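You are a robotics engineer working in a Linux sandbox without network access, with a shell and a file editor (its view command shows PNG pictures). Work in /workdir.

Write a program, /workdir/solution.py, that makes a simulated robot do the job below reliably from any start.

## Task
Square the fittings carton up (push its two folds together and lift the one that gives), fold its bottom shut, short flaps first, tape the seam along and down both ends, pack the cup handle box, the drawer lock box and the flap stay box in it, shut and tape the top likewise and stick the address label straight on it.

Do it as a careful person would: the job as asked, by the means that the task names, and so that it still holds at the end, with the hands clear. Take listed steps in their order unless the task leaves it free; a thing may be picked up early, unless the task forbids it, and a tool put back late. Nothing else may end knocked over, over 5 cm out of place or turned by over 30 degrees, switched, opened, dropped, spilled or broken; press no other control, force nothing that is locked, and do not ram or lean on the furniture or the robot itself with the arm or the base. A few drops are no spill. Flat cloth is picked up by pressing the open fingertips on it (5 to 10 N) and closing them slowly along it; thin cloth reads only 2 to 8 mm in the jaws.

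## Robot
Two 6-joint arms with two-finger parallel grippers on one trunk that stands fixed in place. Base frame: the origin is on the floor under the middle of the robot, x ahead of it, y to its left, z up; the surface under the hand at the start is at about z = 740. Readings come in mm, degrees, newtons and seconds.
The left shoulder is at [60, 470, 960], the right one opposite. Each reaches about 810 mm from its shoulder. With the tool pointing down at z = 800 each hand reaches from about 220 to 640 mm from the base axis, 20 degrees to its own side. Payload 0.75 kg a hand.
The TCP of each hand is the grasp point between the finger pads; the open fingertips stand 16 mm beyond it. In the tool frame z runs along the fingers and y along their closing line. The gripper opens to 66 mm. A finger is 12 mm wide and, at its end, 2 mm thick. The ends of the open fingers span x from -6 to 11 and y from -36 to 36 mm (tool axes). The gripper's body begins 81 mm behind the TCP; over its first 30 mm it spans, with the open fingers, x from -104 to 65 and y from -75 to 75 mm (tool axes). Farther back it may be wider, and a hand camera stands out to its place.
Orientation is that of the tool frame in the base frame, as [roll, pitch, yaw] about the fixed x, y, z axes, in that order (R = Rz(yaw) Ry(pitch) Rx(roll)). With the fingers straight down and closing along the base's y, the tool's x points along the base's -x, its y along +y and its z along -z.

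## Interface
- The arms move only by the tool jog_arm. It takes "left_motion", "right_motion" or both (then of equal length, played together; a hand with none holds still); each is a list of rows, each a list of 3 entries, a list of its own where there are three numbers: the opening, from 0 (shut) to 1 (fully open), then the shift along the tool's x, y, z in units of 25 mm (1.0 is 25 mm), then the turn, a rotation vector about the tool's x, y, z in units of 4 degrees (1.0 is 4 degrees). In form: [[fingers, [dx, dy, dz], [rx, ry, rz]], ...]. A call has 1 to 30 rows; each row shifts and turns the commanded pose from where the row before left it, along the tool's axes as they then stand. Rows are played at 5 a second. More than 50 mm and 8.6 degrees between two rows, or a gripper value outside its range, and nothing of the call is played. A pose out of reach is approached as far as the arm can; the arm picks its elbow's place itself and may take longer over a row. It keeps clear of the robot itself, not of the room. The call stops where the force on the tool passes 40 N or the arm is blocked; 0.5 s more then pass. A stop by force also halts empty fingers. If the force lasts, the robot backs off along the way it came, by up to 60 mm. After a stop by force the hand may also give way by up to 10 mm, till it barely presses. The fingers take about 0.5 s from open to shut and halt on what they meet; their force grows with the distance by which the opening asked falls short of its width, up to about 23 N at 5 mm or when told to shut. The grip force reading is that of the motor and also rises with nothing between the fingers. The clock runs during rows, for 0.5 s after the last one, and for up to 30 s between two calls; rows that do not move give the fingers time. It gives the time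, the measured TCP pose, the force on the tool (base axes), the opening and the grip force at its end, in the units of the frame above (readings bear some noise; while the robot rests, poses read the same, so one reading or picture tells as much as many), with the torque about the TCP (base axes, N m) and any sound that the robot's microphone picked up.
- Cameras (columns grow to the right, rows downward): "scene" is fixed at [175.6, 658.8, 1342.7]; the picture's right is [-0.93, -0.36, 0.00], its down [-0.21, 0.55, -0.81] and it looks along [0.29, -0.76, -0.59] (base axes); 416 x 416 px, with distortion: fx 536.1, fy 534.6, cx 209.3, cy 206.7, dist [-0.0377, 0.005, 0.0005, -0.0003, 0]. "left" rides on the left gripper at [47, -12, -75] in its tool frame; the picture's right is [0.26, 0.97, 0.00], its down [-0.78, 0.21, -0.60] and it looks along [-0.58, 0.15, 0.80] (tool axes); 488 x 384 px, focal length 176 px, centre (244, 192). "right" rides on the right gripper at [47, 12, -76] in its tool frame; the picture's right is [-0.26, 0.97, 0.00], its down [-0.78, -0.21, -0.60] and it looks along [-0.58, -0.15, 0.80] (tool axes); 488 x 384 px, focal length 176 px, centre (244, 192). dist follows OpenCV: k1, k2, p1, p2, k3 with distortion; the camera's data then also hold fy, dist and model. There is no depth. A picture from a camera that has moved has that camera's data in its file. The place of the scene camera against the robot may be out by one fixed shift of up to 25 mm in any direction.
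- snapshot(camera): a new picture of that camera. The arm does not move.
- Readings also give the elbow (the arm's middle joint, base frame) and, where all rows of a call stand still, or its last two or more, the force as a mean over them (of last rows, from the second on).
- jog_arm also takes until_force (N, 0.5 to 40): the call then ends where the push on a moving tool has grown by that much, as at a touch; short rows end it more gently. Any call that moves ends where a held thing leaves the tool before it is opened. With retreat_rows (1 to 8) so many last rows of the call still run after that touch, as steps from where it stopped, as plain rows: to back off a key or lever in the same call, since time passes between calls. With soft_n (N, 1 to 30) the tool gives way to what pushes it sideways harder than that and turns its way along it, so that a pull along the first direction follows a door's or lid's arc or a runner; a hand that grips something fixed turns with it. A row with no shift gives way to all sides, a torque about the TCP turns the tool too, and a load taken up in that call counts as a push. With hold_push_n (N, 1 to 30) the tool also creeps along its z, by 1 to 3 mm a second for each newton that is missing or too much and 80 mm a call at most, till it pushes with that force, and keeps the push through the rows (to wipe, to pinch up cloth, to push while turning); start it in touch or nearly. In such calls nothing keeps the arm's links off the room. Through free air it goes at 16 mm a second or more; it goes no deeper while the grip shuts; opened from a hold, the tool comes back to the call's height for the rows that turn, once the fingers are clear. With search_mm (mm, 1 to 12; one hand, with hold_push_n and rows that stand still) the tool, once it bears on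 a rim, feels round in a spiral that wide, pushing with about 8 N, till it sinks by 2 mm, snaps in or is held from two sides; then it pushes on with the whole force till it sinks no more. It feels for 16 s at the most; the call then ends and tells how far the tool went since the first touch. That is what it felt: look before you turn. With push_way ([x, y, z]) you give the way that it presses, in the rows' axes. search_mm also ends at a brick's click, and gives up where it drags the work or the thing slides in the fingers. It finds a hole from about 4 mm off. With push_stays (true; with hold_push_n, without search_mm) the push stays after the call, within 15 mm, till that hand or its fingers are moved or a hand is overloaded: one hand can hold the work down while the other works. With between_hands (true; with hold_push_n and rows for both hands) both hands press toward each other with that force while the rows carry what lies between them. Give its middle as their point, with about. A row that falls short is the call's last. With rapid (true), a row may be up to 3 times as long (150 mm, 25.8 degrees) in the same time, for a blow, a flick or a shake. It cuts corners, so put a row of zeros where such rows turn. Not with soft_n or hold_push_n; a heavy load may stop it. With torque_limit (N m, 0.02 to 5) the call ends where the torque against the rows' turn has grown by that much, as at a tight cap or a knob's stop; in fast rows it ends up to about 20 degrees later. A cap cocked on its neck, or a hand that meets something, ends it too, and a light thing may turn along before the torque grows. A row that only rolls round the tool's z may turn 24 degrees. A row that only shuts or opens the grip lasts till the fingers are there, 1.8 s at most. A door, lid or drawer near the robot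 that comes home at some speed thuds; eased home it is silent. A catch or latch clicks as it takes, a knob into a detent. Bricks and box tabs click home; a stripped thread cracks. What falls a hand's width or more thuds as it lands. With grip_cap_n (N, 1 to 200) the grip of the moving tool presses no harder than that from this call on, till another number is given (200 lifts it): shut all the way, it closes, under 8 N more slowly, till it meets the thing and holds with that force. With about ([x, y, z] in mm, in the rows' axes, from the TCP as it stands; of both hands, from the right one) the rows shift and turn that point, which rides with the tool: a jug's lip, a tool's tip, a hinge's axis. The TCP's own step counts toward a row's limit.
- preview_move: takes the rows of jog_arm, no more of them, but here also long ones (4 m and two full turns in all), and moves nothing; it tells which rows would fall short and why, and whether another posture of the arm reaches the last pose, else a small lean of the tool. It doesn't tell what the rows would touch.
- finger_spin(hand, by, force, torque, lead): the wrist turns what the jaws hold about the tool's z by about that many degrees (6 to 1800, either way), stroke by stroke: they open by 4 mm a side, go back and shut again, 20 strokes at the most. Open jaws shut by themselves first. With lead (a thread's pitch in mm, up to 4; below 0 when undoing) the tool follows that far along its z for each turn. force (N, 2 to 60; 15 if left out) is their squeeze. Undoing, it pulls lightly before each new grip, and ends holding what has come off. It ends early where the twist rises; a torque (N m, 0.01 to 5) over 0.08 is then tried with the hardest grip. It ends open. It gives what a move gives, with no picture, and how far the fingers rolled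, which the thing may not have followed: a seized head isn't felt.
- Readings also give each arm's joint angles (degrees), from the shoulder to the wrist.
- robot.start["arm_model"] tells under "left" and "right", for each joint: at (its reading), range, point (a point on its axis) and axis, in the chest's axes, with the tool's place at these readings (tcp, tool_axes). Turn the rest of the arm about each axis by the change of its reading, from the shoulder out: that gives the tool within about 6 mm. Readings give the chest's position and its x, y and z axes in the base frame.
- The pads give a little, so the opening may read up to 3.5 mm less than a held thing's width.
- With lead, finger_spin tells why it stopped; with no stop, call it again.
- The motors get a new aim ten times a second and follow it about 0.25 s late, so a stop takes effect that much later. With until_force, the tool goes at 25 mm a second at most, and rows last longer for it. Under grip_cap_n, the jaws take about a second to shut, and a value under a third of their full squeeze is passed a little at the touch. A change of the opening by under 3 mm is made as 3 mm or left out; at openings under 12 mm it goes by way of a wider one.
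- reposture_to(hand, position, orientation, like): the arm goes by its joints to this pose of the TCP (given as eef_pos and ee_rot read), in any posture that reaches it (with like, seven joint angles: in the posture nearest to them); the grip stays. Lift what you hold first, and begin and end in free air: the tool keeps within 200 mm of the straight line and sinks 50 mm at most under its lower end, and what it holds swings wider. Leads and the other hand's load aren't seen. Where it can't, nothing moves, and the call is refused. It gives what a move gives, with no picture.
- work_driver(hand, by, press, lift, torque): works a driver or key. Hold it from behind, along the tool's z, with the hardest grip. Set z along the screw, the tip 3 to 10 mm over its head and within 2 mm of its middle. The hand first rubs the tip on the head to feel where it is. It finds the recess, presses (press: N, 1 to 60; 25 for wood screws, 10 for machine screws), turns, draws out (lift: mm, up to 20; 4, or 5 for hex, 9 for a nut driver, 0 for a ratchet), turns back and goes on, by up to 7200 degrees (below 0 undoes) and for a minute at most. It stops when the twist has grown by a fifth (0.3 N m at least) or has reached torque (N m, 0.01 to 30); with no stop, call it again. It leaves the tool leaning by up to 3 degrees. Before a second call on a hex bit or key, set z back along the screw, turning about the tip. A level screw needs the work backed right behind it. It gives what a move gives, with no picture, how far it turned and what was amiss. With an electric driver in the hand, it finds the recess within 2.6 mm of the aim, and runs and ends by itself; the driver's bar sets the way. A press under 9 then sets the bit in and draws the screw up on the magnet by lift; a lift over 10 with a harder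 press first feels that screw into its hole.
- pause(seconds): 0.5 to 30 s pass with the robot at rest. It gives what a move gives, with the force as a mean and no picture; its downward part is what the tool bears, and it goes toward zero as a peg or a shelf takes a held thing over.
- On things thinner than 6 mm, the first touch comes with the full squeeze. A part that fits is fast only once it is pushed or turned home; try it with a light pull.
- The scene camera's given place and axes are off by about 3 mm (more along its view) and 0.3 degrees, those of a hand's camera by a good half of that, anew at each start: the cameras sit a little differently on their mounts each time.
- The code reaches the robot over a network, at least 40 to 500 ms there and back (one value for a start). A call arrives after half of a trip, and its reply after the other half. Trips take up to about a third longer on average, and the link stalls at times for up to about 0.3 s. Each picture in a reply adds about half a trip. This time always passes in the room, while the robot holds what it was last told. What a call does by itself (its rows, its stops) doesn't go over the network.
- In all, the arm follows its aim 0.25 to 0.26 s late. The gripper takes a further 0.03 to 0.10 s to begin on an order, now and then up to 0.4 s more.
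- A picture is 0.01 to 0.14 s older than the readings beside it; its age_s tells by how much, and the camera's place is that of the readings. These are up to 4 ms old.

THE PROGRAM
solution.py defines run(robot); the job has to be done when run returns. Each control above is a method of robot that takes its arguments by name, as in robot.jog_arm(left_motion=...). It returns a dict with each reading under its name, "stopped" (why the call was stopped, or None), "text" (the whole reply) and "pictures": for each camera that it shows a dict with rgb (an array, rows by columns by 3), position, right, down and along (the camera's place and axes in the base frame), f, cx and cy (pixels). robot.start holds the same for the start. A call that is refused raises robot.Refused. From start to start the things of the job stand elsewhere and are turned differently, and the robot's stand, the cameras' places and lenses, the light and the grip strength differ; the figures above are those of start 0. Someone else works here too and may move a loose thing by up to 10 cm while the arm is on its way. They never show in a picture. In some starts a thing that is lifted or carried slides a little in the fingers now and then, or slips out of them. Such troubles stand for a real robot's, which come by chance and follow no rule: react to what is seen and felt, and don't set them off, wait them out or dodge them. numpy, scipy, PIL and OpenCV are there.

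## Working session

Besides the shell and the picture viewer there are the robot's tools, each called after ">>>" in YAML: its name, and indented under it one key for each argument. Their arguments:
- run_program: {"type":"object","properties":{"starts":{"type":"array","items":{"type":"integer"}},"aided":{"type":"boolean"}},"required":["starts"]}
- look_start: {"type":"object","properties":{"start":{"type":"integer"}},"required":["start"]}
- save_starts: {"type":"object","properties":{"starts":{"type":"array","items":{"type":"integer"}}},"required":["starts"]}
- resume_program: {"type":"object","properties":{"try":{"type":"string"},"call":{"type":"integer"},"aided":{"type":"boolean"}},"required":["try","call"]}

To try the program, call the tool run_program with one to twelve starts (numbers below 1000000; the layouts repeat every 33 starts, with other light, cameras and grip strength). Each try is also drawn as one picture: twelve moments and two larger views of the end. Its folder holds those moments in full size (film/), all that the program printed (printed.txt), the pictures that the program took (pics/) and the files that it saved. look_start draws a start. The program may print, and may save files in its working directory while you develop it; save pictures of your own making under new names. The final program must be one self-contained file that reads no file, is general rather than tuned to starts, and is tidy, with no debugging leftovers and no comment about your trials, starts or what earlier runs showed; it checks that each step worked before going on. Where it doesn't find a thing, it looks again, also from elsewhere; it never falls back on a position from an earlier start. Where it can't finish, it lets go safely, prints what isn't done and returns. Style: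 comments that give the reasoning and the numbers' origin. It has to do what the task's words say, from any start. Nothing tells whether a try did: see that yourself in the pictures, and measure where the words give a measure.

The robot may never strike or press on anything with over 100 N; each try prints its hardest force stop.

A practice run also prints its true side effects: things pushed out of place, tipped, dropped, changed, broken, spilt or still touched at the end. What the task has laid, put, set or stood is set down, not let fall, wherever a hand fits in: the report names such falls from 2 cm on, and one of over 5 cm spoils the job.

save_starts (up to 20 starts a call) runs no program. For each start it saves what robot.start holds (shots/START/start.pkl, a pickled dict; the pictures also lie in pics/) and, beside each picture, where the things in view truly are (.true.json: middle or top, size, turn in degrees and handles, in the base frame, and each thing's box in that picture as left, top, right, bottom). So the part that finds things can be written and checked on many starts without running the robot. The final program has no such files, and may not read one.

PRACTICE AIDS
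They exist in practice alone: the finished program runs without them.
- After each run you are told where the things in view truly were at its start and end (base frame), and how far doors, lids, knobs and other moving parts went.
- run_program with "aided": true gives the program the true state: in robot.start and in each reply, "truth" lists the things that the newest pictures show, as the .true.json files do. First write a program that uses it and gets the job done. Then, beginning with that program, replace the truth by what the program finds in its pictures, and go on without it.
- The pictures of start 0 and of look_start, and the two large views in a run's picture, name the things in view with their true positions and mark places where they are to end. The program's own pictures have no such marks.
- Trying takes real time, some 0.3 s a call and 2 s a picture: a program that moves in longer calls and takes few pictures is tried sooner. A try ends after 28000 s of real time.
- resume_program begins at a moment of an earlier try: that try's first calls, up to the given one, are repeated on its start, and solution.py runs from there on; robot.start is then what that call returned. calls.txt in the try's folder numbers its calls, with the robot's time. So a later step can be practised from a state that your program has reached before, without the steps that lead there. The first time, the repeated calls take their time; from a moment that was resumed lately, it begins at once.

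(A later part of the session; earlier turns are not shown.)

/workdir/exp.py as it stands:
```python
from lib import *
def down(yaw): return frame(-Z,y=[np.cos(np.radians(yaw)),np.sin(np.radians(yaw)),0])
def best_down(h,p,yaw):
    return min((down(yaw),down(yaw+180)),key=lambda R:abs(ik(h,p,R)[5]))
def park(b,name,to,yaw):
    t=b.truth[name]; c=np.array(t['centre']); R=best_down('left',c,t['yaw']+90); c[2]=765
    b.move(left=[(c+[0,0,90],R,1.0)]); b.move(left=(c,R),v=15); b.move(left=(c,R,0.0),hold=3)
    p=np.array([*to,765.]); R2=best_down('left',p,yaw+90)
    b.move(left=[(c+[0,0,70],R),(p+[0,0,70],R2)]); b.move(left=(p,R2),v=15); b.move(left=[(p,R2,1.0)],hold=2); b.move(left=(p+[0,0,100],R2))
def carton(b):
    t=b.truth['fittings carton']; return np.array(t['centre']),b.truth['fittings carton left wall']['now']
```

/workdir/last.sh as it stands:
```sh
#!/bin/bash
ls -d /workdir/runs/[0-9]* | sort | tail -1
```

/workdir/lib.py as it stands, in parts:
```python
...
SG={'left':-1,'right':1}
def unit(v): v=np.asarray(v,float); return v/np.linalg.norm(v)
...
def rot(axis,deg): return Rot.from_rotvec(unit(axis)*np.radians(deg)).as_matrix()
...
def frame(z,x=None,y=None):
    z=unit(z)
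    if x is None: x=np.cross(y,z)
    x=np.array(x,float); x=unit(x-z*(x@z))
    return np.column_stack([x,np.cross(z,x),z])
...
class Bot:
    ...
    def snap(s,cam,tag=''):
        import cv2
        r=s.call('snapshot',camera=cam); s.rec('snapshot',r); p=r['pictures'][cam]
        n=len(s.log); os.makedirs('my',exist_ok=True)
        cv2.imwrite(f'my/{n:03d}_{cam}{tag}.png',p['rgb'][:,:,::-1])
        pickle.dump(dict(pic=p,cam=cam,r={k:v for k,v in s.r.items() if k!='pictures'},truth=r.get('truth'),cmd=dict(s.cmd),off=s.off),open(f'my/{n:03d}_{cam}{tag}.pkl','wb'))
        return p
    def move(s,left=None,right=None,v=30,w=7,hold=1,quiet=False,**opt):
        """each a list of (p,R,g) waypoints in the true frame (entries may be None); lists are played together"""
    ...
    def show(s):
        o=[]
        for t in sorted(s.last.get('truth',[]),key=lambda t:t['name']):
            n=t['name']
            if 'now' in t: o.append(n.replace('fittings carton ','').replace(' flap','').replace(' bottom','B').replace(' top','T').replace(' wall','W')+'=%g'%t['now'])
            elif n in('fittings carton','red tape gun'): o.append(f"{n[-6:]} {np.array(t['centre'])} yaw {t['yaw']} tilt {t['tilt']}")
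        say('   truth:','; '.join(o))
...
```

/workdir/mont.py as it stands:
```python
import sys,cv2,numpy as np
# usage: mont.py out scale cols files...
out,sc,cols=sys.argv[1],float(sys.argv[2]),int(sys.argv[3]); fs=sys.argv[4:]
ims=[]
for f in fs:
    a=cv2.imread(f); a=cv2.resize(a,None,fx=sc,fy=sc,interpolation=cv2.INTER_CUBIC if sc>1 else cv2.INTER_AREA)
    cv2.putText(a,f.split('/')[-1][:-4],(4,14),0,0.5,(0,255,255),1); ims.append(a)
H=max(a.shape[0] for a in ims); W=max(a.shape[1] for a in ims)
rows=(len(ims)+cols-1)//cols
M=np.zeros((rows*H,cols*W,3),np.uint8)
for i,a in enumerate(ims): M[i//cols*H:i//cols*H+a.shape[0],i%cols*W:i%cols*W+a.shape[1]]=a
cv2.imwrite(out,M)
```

View /workdir/tmp/a.png

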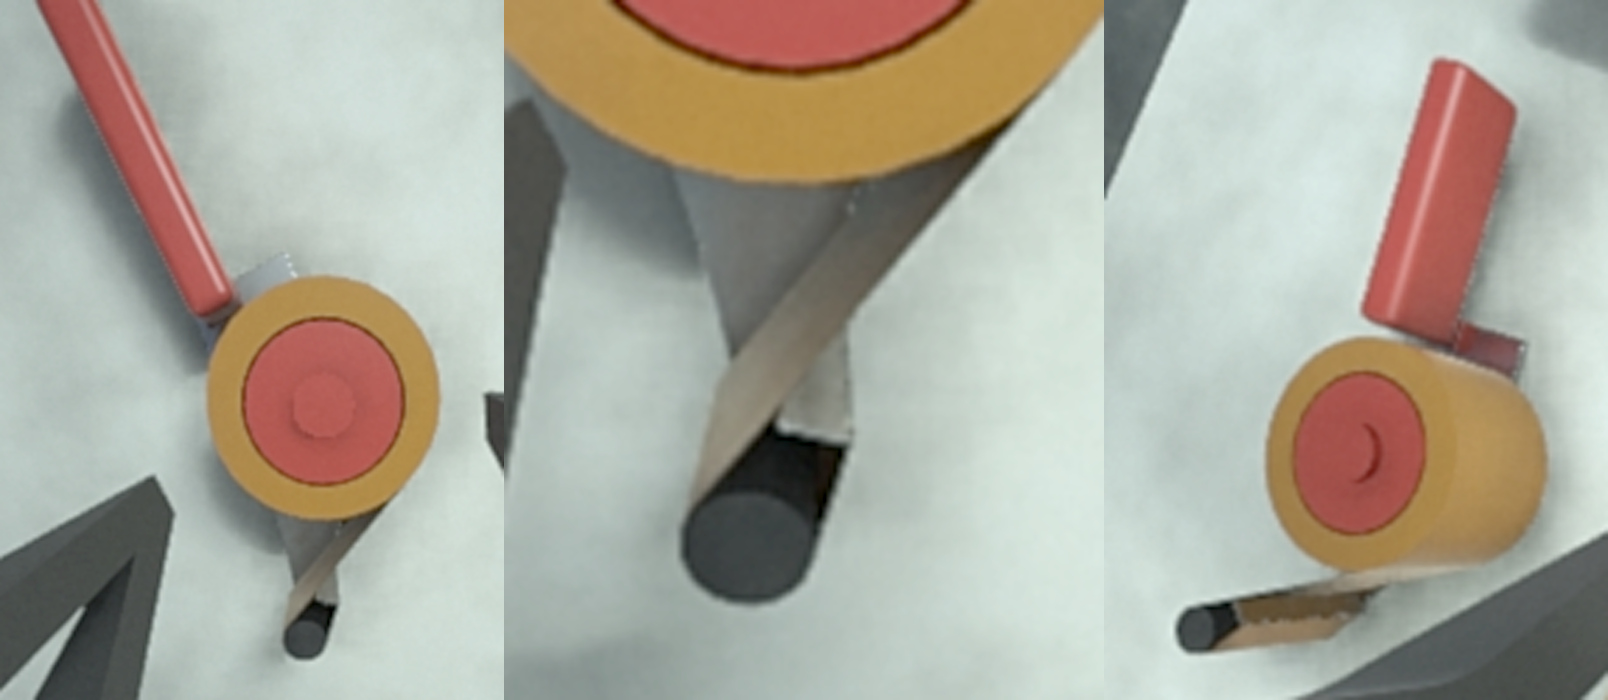

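```bash
cd /workdir; cat >> exp.py <<'E'
def look(b,h,target,frm,up,d=130,tilt=52):
    """camera at target+frm*d; target lands in the upper half of the picture; up: where the picture's top points"""
    v=unit(frm); R=frame(-v,up)@rot(Y,tilt); p=np.asarray(target)+v*d-R@np.array([47,12*SG[h],-76])
    return p,R
E
cat > solution.py <<'E'
import sys; sys.path.insert(0,'/workdir')
from exp import *
def run(robot):
    b=Bot(robot)
    T=np.array([545,-550,780.])
    b.move(right=([450,-560,980],down(90)))
    for tg,frm,up,d,tilt in (([420,-566,790],[0,0,1],-X,230,42),(T,[0,0,1],-X,125,30),(T,[0,-0.25,1],-X,125,30),(T,[0,0.3,1],-X,125,30),(T,[0,0.6,1],Y,125,36),([330,-590,780],[0,0,1],-X,150,36)):
        b.move(right=[(b.aim['right'][0]+Z*30,None),look(b,'right',tg,frm,up,d,tilt)],hold=2); b.snap('right')
    a=np.radians(25); hd=np.array([np.cos(a),np.sin(a),0]); G=np.array([315,-599,764.])+hd*30
    R=frame(-Z,-hd)
    b.move(right=[(G+Z*120,R)]); b.snap('right')
    b.move(right=[(G,R)],v=12); b.snap('right'); b.move(right=(G,R,0.0),hold=4); b.show()
    b.snap('right')
    b.move(right=(G+Z*60,R),v=8,hold=3); b.show(); b.snap('right'); b.snap('scene'); b.show()
E
```

```text
(no output)
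```

>>> run_program:
  starts: [27]
  aided: true

```text
start 27: the program crashed; ended at 10 s after 8 calls; force stops 0; side effects: none; picture: runs/012_start27/film.png
truly, at the start (base frame, mm): fittings carton middle [380.0, -155.0, 742.0], turned -90.0 degrees; cup handle box middle [277.0, 168.0, 761.0], turned 119.0 degrees; fittings carton inside top [335.0, -155.0, 818.0], turned -90.0 degrees; drawer lock box middle [398.0, 225.0, 760.0], turned -78.0 degrees; flap stay box middle [404.0, 70.0, 757.0], turned -167.0 degrees; address label middle [505.0, 140.0, 815.0], turned -90.0 degrees; fittings carton back wall middle [380.0, -305.0, 751.0], turned to 178.0 degrees (shut 90.0, open 0.0); fittings carton back bottom flap middle [291.0, -305.0, 751.0], turned to 0.0 degrees (shut 90.0, open 0.0); fittings carton left wall middle [380.0, -120.0, 748.0], turned to 2.0 degrees (shut 90.0, open 0.0); fittings carton front bottom flap middle [291.0, -155.0, 742.0], turned to 0.0 degrees (shut 90.0, open 0.0); fittings carton left bottom flap middle [295.0, -120.0, 748.0], turned to 0.0 degrees (shut 90.0, open 0.0); fittings carton back top flap middle [469.0, -305.0, 751.0], turned to 0.0 degrees (shut 90.0, open 0.0); fittings carton front top flap middle [469.0, -155.0, 742.0], turned to 0.0 degrees (shut 90.0, open 0.0); fittings carton left top flap middle [465.0, -120.0, 748.0], turned to 0.0 degrees (shut 90.0, open 0.0); label feeder middle [531.0, 140.0, 777.0], turned -90.0 degrees; leaflet middle [739.0, -230.0, 873.0], turned -90.0 degrees
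truly, at the end (base frame, mm): fittings carton middle [380.0, -155.0, 742.0], turned -90.0 degrees; cup handle box middle [277.0, 168.0, 761.0], turned 119.0 degrees; fittings carton inside top [335.0, -155.0, 818.0], turned -90.0 degrees; drawer lock box middle [398.0, 225.0, 760.0], turned -78.0 degrees; flap stay box middle [404.0, 70.0, 757.0], turned -167.0 degrees; address label middle [505.0, 140.0, 815.0], turned -90.0 degrees; red tape gun middle [404.0, -566.0, 769.0], turned 10.0 degrees; fittings carton right top flap middle [465.0, -340.0, 744.0], turned to -0.0 degrees (shut 90.0, open 0.0); fittings carton back top flap middle [469.0, -305.0, 751.0], turned to 0.0 degrees (shut 90.0, open 0.0); fittings carton right wall middle [380.0, -340.0, 744.0], turned to 2.0 degrees (shut 90.0, open 0.0); fittings carton back wall middle [380.0, -305.0, 751.0], turned to 178.0 degrees (shut 90.0, open 0.0); leaflet middle [739.0, -230.0, 873.0], turned -90.0 degrees; fittings carton back bottom flap middle [291.0, -305.0, 751.0], turned to 0.0 degrees (shut 90.0, open 0.0); label feeder middle [531.0, 140.0, 777.0], turned -90.0 degrees; fittings carton left bottom flap middle [295.0, -120.0, 748.0], turned to 0.0 degrees (shut 90.0, open 0.0); fittings carton left wall middle [380.0, -120.0, 748.0], turned to 2.0 degrees (shut 90.0, open 0.0)
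truly, parts that move: fittings carton back wall turns from 90 (shut) to 0 (open) degrees: 178 at the start, 178 to 178 on the way, 178 at the end; fittings carton back bottom flap turns from 90 (shut) to 0 (open) degrees: 0 at the start, 0 to 0 on the way, 0 at the end; fittings carton left wall turns from 90 (shut) to 0 (open) degrees: 2 at the start, 2 to 2 on the way, 2 at the end; fittings carton front bottom flap turns from 90 (shut) to 0 (open) degrees: 0 at the start, 0 to 0 on the way, 0 at the end; fittings carton left bottom flap turns from 90 (shut) to 0 (open) degrees: 0 at the start, 0 to 0 on the way, 0 at the end; fittings carton back top flap turns from 90 (shut) to 0 (open) degrees: 0 at the start, 0 to 0 on the way, 0 at the end; fittings carton front top flap turns from 90 (shut) to 0 (open) degrees: 0 at the start, 0 to 0 on the way, 0 at the end; fittings carton left top flap turns from 90 (shut) to 0 (open) degrees: 0 at the start, 0 to 0 on the way, 0 at the end
Traceback (most recent call last):
  File "solution.py", line 8, in run
    b.move(right=[(b.aim['right'][0]+Z*30,None),look(b,'right',tg,frm,up,d,tilt)],hold=2); b.snap('right')
    ~~~~~~^^^^^^^^^^^^^^^^^^^^^^^^^^^^^^^^^^^^^^^^^^^^^^^^^^^^^^^^^^^^^^^^^^^^^^^^^^^^^^^
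  File "/workdir/lib.py", line 113, in move
    r=s.call('jog_arm',**a,**opt)
  File "/workdir/lib.py", line 71, in call
    r=getattr(s.robot,name)(**k)
Refused: row 2 steps farther than a row can; nothing moved
```

```bash
cd /workdir; d=$(./last.sh); sed 's/truth:.*pe gun/gun/' $d/log.txt | cut -c1-150; python3 mont.py tmp/a.png 1 4 $d/my/*.png
```

```text
#1 t=3.4 r [ 450. -560.  980.] err [-1.5  1.7 -2.5] a0.9 F [-3.  1. -1.] o 65.9
#2 t=5.9 r [ 404. -578.  932.] err [ 0.7  1.4 -1.7] a0.8 F [-3.  1. -0.] o 65.9
#4 t=8.6 r [ 548. -562.  816.] err [ 1.   4.5 -2.9] a1.0 F [-6.  1.  0.] o 65.9
  !! reach right -3 [-13.61  73.42  18.22   5.78 120.74 -15.88]
   {'right hand out of reach, approached as far as the arm can': 'row 4 (row 4: joint 2 at its end (1 is at the shoulder); short by 6.0 mm and 2.0 deg
#6 t=10.1 r [ 548. -570.  812.] err [ 5.1  4.1 25.3] a3.2 F [-7.  2.  3.] o 65.9
  !! reach right -99 [ -3.07  62.92  38.58 -16.84 108.1    0.42]
```

View /workdir/tmp/a.png

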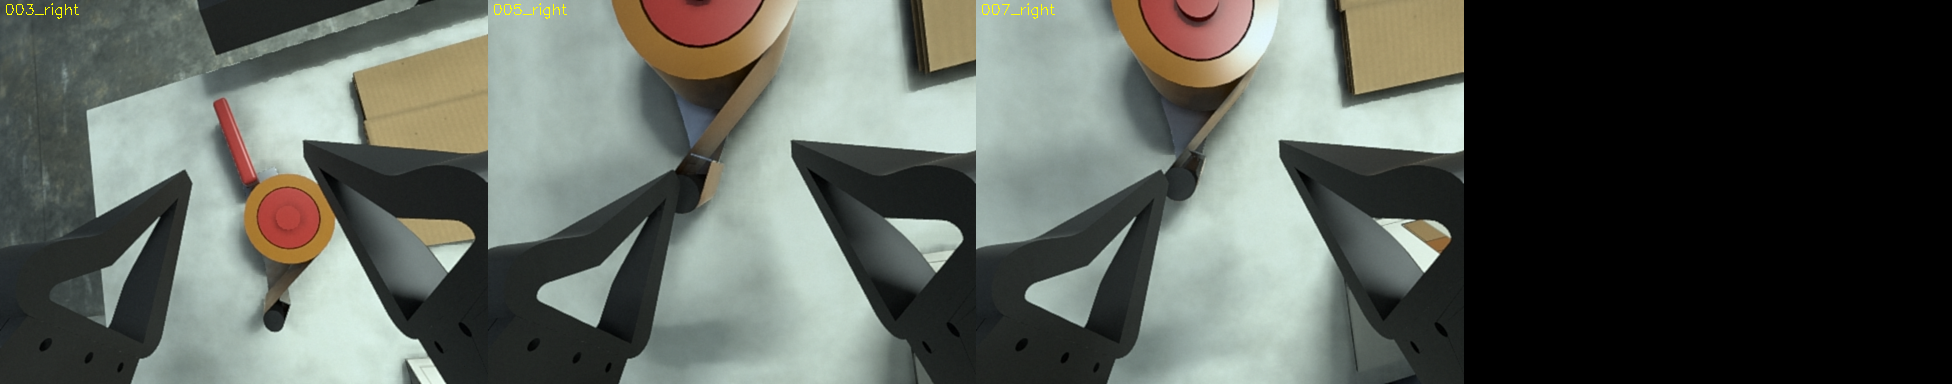

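```bash
cd /workdir; ls; cat lib.py
```

```text
__pycache__
exp.py
last.sh
lg.sh
lib.py
mont.py
pics
runs
shots
solution.py
start0
tmp
vis.py
import numpy as np, pickle, os, time
from scipy.spatial.transform import Rotation as Rot
np.set_printoptions(precision=2,suppress=True,linewidth=150)
HANDS=('left','right')
SH={'left':np.array([60,470,960.]),'right':np.array([60,-470,960.])}
SG={'left':-1,'right':1}
def unit(v): v=np.asarray(v,float); return v/np.linalg.norm(v)
def R_of(rpy): return Rot.from_euler('xyz',rpy,degrees=True).as_matrix()
def rot(axis,deg): return Rot.from_rotvec(unit(axis)*np.radians(deg)).as_matrix()
X,Y,Z=np.eye(3)
def frame(z,x=None,y=None):
    z=unit(z)
    if x is None: x=np.cross(y,z)
    x=np.array(x,float); x=unit(x-z*(x@z))
    return np.column_stack([x,np.cross(z,x),z])
def rx(a): c,s=np.cos(a),np.sin(a); return np.array([[1,0,0],[0,c,-s],[0,s,c]])
def ry(a): c,s=np.cos(a),np.sin(a); return np.array([[c,0,s],[0,1,0],[-s,0,c]])
def rz(a): c,s=np.cos(a),np.sin(a); return np.array([[c,-s,0],[s,c,0],[0,0,1]])
LO=np.array([-175,-104,2,-175,-105,-175.]); HI=np.array([175,70,178,175,126,175.])
def fk(h,q,full=False):
    q=np.radians(q); s=SG[h]
    R1=rz(s*q[0]); R2=R1@ry(q[1]); el=SH[h]+R2@np.array([60,0,300.])
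    R3=R2@ry(q[2]); w=el+R3[:,2]*300
    R4=R3@rz(s*q[3]); R5=R4@ry(q[4]); R6=R5@rz(s*q[5]); p=w+R6[:,2]*199.7
    if full: return p,R6,[SH[h],SH[h],el,el,w,w],[s*Z,R1[:,1],R2[:,1],s*R3[:,2],R4[:,1],s*R5[:,2]]
    return p,R6
def ik(h,p,R,near=None):
    s=SG[h]; w=np.asarray(p)-R[:,2]*199.7-SH[h]
    az=np.arctan2(w[1],w[0]); r=np.hypot(w[0],w[1]); d=np.hypot(r,w[2]); a=np.hypot(60,300)
    if d>a+300-0.01: return None
    q2=np.arctan2(r,w[2])-np.arccos((a*a+d*d-300**2)/(2*a*d))-np.arctan2(60,300)
    q3=np.pi-np.arccos((a*a+300**2-d*d)/(2*a*300))+np.arctan2(60,300)
    M=(rz(az)@ry(q2+q3)).T@R
    best=None
    for sg in (1,-1):
        q5=sg*np.arccos(np.clip(M[2,2],-1,1)); q4=np.arctan2(sg*M[1,2],sg*M[0,2]); q6=np.arctan2(sg*M[2,1],-sg*M[2,0])
        q=np.degrees([s*az,q2,q3,s*q4,q5,s*q6])
        c=np.abs(q-near).sum() if near is not None else abs(q[3])
        if best is None or c<best[0]: best=(c,q)
    return best[1]
def margin(q): return -99 if q is None else min((q-LO).min(),(HI-q).min())
def q_of(r,h): q=r[h+'_joint angles']; return np.array(q[:2]+q[3:])
def interp(a,b,t):
    return (a[0]+(b[0]-a[0])*t, a[1]@Rot.from_rotvec(Rot.from_matrix(a[1].T@b[1]).as_rotvec()*t).as_matrix())
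def tip(p,R,d=16,x=0,y=0): return np.asarray(p,float)-R@np.array([x,y,d])
def shoulder_load(h,q):
    p,R,pts,ax=fk(h,q,True); el,w=pts[2],pts[4]; rad=np.cross(ax[1],Z)
    return 9.81e-3*sum(m*((c-SH[h])@rad) for m,c in((0.8,SH[h]+(el-SH[h])*0.7),(0.75,(el+w)/2),(1.05,w+R[:,2]*66)))
OFF={27:dict(left=[-1.1,-0.3,0.1,2.1,1.0,1.2],right=[-1.4,0,-0.4,3.2,1.5,-1.6]),30:dict(left=[-.4,0,.3,1.5,-.5,3.6],right=[.6,-.1,.2,-1.6,-.1,0])}
LOG=None
def say(*a):
    global LOG
    if LOG is None: LOG=open('log.txt','w',buffering=1)
    print(*a,file=LOG)
class Bot:
    def __init__(s,robot,src=None,call=None,off=27):
        import glob
        s.robot=robot; s.r=robot.start; s.log=[]; s.off={h:np.array(OFF[off][h]) for h in HANDS}
        if src:
            L=pickle.load(open(glob.glob(f'/workdir/runs/{src}*/log.pkl')[0],'rb'))
            s.log=L[:call]; e=s.log[-1]; s.cmd=dict(e['cmd']); s.g=dict(e['g']); s.mem=e['mem']; s.aim=dict(e['aim']); s.dir=dict(e['dir']); s.q=dict(e['q'])
            s.r=[x['r'] for x in s.log if 'left_eef_pos' in x['r']][-1]
        else:
            s.cmd={h:s.read(h) for h in HANDS}; s.g={h:1.0 for h in HANDS}; s.mem={}
            s.aim={h:s.pose(h) for h in HANDS}; s.dir={h:np.zeros(6) for h in HANDS}; s.q={h:q_of(s.r,h)+s.off[h] for h in HANDS}
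        s.truth={t['name']:t for t in robot.start.get('truth',[])}
    def read(s,h): return np.array(s.r[h+'_eef_pos']),R_of(s.r[h+'_ee_rot'])
    def pose(s,h):
        q=q_of(s.r,h); p0,R0=fk(h,q); p1,R1=fk(h,q+s.off[h]); p,R=s.read(h); return p+p1-p0,R1@R0.T@R
    def call(s,name,**k):
        r=getattr(s.robot,name)(**k)
        if 'left_eef_pos' in r: s.r=r
        s.last=r
        for t in r.get('truth',[]): s.truth[t['name']]=t
        return r
    def rec(s,name,r):
        s.log.append(dict(name=name,cmd=dict(s.cmd),g=dict(s.g),mem=dict(s.mem),aim=dict(s.aim),dir=dict(s.dir),q=dict(s.q),r={k:v for k,v in r.items() if k!='pictures'}))
        pickle.dump(s.log,open('log.pkl','wb'))
    def snap(s,cam,tag=''):
        import cv2
        r=s.call('snapshot',camera=cam); s.rec('snapshot',r); p=r['pictures'][cam]
        n=len(s.log); os.makedirs('my',exist_ok=True)
        cv2.imwrite(f'my/{n:03d}_{cam}{tag}.png',p['rgb'][:,:,::-1])
        pickle.dump(dict(pic=p,cam=cam,r={k:v for k,v in s.r.items() if k!='pictures'},truth=r.get('truth'),cmd=dict(s.cmd),off=s.off),open(f'my/{n:03d}_{cam}{tag}.pkl','wb'))
        return p
    def move(s,left=None,right=None,v=30,w=7,hold=1,quiet=False,**opt):
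        """each a list of (p,R,g) waypoints in the true frame (entries may be None); lists are played together"""
        W={'left':left,'right':right}; W={h:([x] if isinstance(x,tuple) else x) for h,x in W.items() if x is not None}
        m=max(len(x) for x in W.values()); seq={h:[] for h in W}; cur={h:s.aim[h] for h in W}; g={h:s.g[h] for h in W}
        for i in range(m):
            n=1; tg={}
            for h in W:
                wp=W[h][min(i,len(W[h])-1)]; tg[h]=(np.array(cur[h][0] if wp[0] is None else wp[0],float),cur[h][1] if wp[1] is None else wp[1])
                if len(wp)>2 and wp[2] is not None: g[h]=wp[2]
                n=max(n,int(np.ceil(np.linalg.norm(tg[h][0]-cur[h][0])/v)),int(np.ceil(np.degrees(Rot.from_matrix(cur[h][1].T@tg[h][1]).magnitude())/w)))
            for h in W:
                seq[h]+=[interp(cur[h],tg[h],(k+1)/n)+(g[h],) for k in range(n)]; cur[h]=tg[h]
        for h in W: seq[h]+=[seq[h][-1]]*hold
        N=len(next(iter(seq.values())))
        for k in range(0,N,30):
            a={}
            for h in W:
                rows=[]; p0,R0=s.cmd[h]; worst=99
                for p,R,gg in seq[h][k:k+30]:
                    s.aim[h]=(p,R); q=ik(h,p,R,s.q[h]); worst=min(worst,margin(q))
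                    if q is not None:
                        s.dir[h]=d=np.clip(s.dir[h]+(q-s.q[h])/0.4,-1,1); s.q[h]=q; T=shoulder_load(h,q)
                        e=-d*np.array([.08,.065*T+.22,.42,.2,.2,.1]); e[1]+=.065*T-.1
                        p,R=fk(h,q-s.off[h]-e)
                    rows.append([float(gg),(R0.T@(p-p0)/25).tolist(),(Rot.from_matrix(R0.T@R).as_rotvec(degrees=True)/4).tolist()]); p0,R0=p,R
                if worst<1: say('  !! reach',h,round(worst),s.q[h])
                a[h+'_motion']=rows; s.cmd[h]=(p0,R0); s.g[h]=gg
            r=s.call('jog_arm',**a,**opt)
            if r['stopped']:
                say('  STOP',r['stopped'])
                for h in W: s.sync(h)
            extra=[k for k in r if not any(k.startswith(x) for x in ('left_','right_','chest','clock','text','stopped','truth','pictures','left joints','right joints'))]
            if extra: say('  ',{k:r[k] for k in extra})
            s.rec('jog',r)
            if r['stopped']: break
        if not quiet:
            say(f"#{len(s.log)} t={r['clock']}",' | '.join(f"{h[0]} {s.aim[h][0].round()} err {(s.pose(h)[0]-s.aim[h][0]).round(1)} a{np.degrees(Rot.from_matrix(s.pose(h)[1]@s.aim[h][1].T).magnitude()):.1f} F {np.round(r.get(h+'_mean force',r[h+'_wrist_force']))} o {r[h+'_opening']}" for h in W))
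        return r
    def sync(s,h): s.cmd[h]=s.read(h); s.aim[h]=s.pose(h); s.q[h]=q_of(s.r,h)+s.off[h]
    def pause(s,t):
        r=s.call('pause',seconds=t); s.rec('pause',r); return r
    def show(s):
        o=[]
        for t in sorted(s.last.get('truth',[]),key=lambda t:t['name']):
            n=t['name']
            if 'now' in t: o.append(n.replace('fittings carton ','').replace(' flap','').replace(' bottom','B').replace(' top','T').replace(' wall','W')+'=%g'%t['now'])
            elif n in('fittings carton','red tape gun'): o.append(f"{n[-6:]} {np.array(t['centre'])} yaw {t['yaw']} tilt {t['tilt']}")
        say('   truth:','; '.join(o))
def lean(d,t,flip=False):
    d=unit(d); t=np.radians(t); return frame(d*np.sin(t)-Z*np.cos(t),(d*np.cos(t)+Z*np.sin(t))*(1 if flip else -1))
```

```bash
cd /workdir; cat exp.py; cat vis.py; cat solution.py; cat mont.py lg.sh last.sh; ls runs tmp
```

```text
from lib import *
def down(yaw): return frame(-Z,y=[np.cos(np.radians(yaw)),np.sin(np.radians(yaw)),0])
def best_down(h,p,yaw):
    return min((down(yaw),down(yaw+180)),key=lambda R:abs(ik(h,p,R)[5]))
def park(b,name,to,yaw):
    t=b.truth[name]; c=np.array(t['centre']); R=best_down('left',c,t['yaw']+90); c[2]=765
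    b.move(left=[(c+[0,0,90],R,1.0)]); b.move(left=(c,R),v=15); b.move(left=(c,R,0.0),hold=3)
    p=np.array([*to,765.]); R2=best_down('left',p,yaw+90)
    b.move(left=[(c+[0,0,70],R),(p+[0,0,70],R2)]); b.move(left=(p,R2),v=15); b.move(left=[(p,R2,1.0)],hold=2); b.move(left=(p+[0,0,100],R2))
def carton(b):
    t=b.truth['fittings carton']; return np.array(t['centre']),b.truth['fittings carton left wall']['now']
def look(b,h,target,frm,up,d=130,tilt=52):
    """camera at target+frm*d; target lands in the upper half of the picture; up: where the picture's top points"""
    v=unit(frm); R=frame(-v,up)@rot(Y,tilt); p=np.asarray(target)+v*d-R@np.array([47,12*SG[h],-76])
    return p,R
from lib import *
import cv2
from scipy.optimize import least_squares
from scipy.ndimage import map_coordinates
class Cam:
    def __init__(s,pic):
        s.rgb=pic['rgb']; s.p=np.array(pic['position'],float)
        U,_,V=np.linalg.svd(np.column_stack([pic['right'],pic['down'],pic['along']])); s.R=U@V
        s.f=np.array([pic['f'],pic.get('fy',pic['f'])]); s.c=np.array([pic['cx'],pic['cy']]); s.k=pic.get('dist')
    def proj(s,P,p=None,R=None):
        p=s.p if p is None else p; R=s.R if R is None else R
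        q=(np.asarray(P)-p)@R; z=np.maximum(q[...,2:],5); u=q[...,:2]/z
        if s.k is not None:
            r2=np.minimum((u**2).sum(-1,keepdims=True),2); u=u*(1+s.k[0]*r2+s.k[1]*r2*r2)
        return u*s.f+s.c-0.5
    def ray(s,uv):
        u=(np.asarray(uv,float)+0.5-s.c)/s.f
        if s.k is not None:
            u0=u.copy()
            for _ in range(4): r2=(u**2).sum(-1,keepdims=True); u=u0/(1+s.k[0]*r2+s.k[1]*r2*r2)
        return np.concatenate([u,np.ones(u.shape[:-1]+(1,))],-1)@s.R.T
    def on_z(s,uv,z):
        d=s.ray(uv); return s.p+d*((z-s.p[2])/d[...,2:])
def chroma(rgb):
    a=cv2.GaussianBlur(rgb.astype(np.float32),(0,0),0.6)+4; L=np.log(a)
    lum=a.mean(2); rb=L[...,0]-L[...,2]; gm=L[...,1]-(L[...,0]+L[...,2])/2
    m=(lum>np.percentile(lum,60))&(np.abs(rb)<0.35)&(np.abs(gm)<0.15)
    return lum,rb-np.median(rb[m]),gm-np.median(gm[m])
def samp(im,uv): return map_coordinates(im,[uv[...,1],uv[...,0]],order=1,mode='constant',cval=np.nan)
import sys; sys.path.insert(0,'/workdir')
from exp import *
def run(robot):
    b=Bot(robot)
    T=np.array([545,-550,780.])
    b.move(right=([450,-560,980],down(90)))
    for tg,frm,up,d,tilt in (([420,-566,790],[0,0,1],-X,230,42),(T,[0,0,1],-X,125,30),(T,[0,-0.25,1],-X,125,30),(T,[0,0.3,1],-X,125,30),(T,[0,0.6,1],Y,125,36),([330,-590,780],[0,0,1],-X,150,36)):
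        b.move(right=[(b.aim['right'][0]+Z*30,None),look(b,'right',tg,frm,up,d,tilt)],hold=2); b.snap('right')
    a=np.radians(25); hd=np.array([np.cos(a),np.sin(a),0]); G=np.array([315,-599,764.])+hd*30
    R=frame(-Z,-hd)
    b.move(right=[(G+Z*120,R)]); b.snap('right')
    b.move(right=[(G,R)],v=12); b.snap('right'); b.move(right=(G,R,0.0),hold=4); b.show()
    b.snap('right')
    b.move(right=(G+Z*60,R),v=8,hold=3); b.show(); b.snap('right'); b.snap('scene'); b.show()
import sys,cv2,numpy as np
# usage: mont.py out scale cols files...
out,sc,cols=sys.argv[1],float(sys.argv[2]),int(sys.argv[3]); fs=sys.argv[4:]
ims=[]
for f in fs:
    a=cv2.imread(f); a=cv2.resize(a,None,fx=sc,fy=sc,interpolation=cv2.INTER_CUBIC if sc>1 else cv2.INTER_AREA)
    cv2.putText(a,f.split('/')[-1][:-4],(4,14),0,0.5,(0,255,255),1); ims.append(a)
H=max(a.shape[0] for a in ims); W=max(a.shape[1] for a in ims)
rows=(len(ims)+cols-1)//cols
M=np.zeros((rows*H,cols*W,3),np.uint8)
for i,a in enumerate(ims): M[i//cols*H:i//cols*H+a.shape[0],i%cols*W:i%cols*W+a.shape[1]]=a
cv2.imwrite(out,M)
#!/bin/bash
d=$(/workdir/last.sh); cat $d/log.txt | sed 's/; pe gun.*//; s/backW=[-0-9.]*; //; s/; rightW=[-0-9.]*//; s/[a-z]*[BT]=-\?0\(\.1\)\?\(; \|$\)//g' | cut -c1-200
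#!/bin/bash
ls -d /workdir/runs/[0-9]* | sort | tail -1
runs:
002_start1
004_start27
005_start27
005_start30
006_start27
007_start27
008_start27
009_start27
010_start27
011_start27
012_start27

tmp:
a.png
b.png
c.png
cal.pkl
cal1.py
cal2.py
d.png
o.txt
tab.py
tab2.py
trk.py
```

```bash
cd /workdir; ls runs/012_start27 runs/012_start27/my runs/004_start27/pics start0/pics; python3 mont.py tmp/a.png 1.6 2 runs/012_start27/my/003_right.png runs/012_start27/my/005_right.png runs/012_start27/my/007_right.png runs/012_start27/my/009_right.png 2>&1 | tail -1
```

```text
runs/004_start27/pics:
000_left.json
000_left.png
000_right.json
000_right.png
000_scene.json
000_scene.png
003_right.json
003_right.png
006_right.json
006_right.png
008_right.json
008_right.png
011_right.json
011_right.png
013_right.json
013_right.png
016_right.json
016_right.png

runs/012_start27:
calls.txt
film
film.png
log.pkl
log.txt
my
pics
printed.txt
solution.py

runs/012_start27/my:
003_right.pkl
003_right.png
005_right.pkl
005_right.png
007_right.pkl
007_right.png

start0/pics:
000_left.json
000_left.png
000_right.json
000_right.png
000_scene.json
000_scene.png
```

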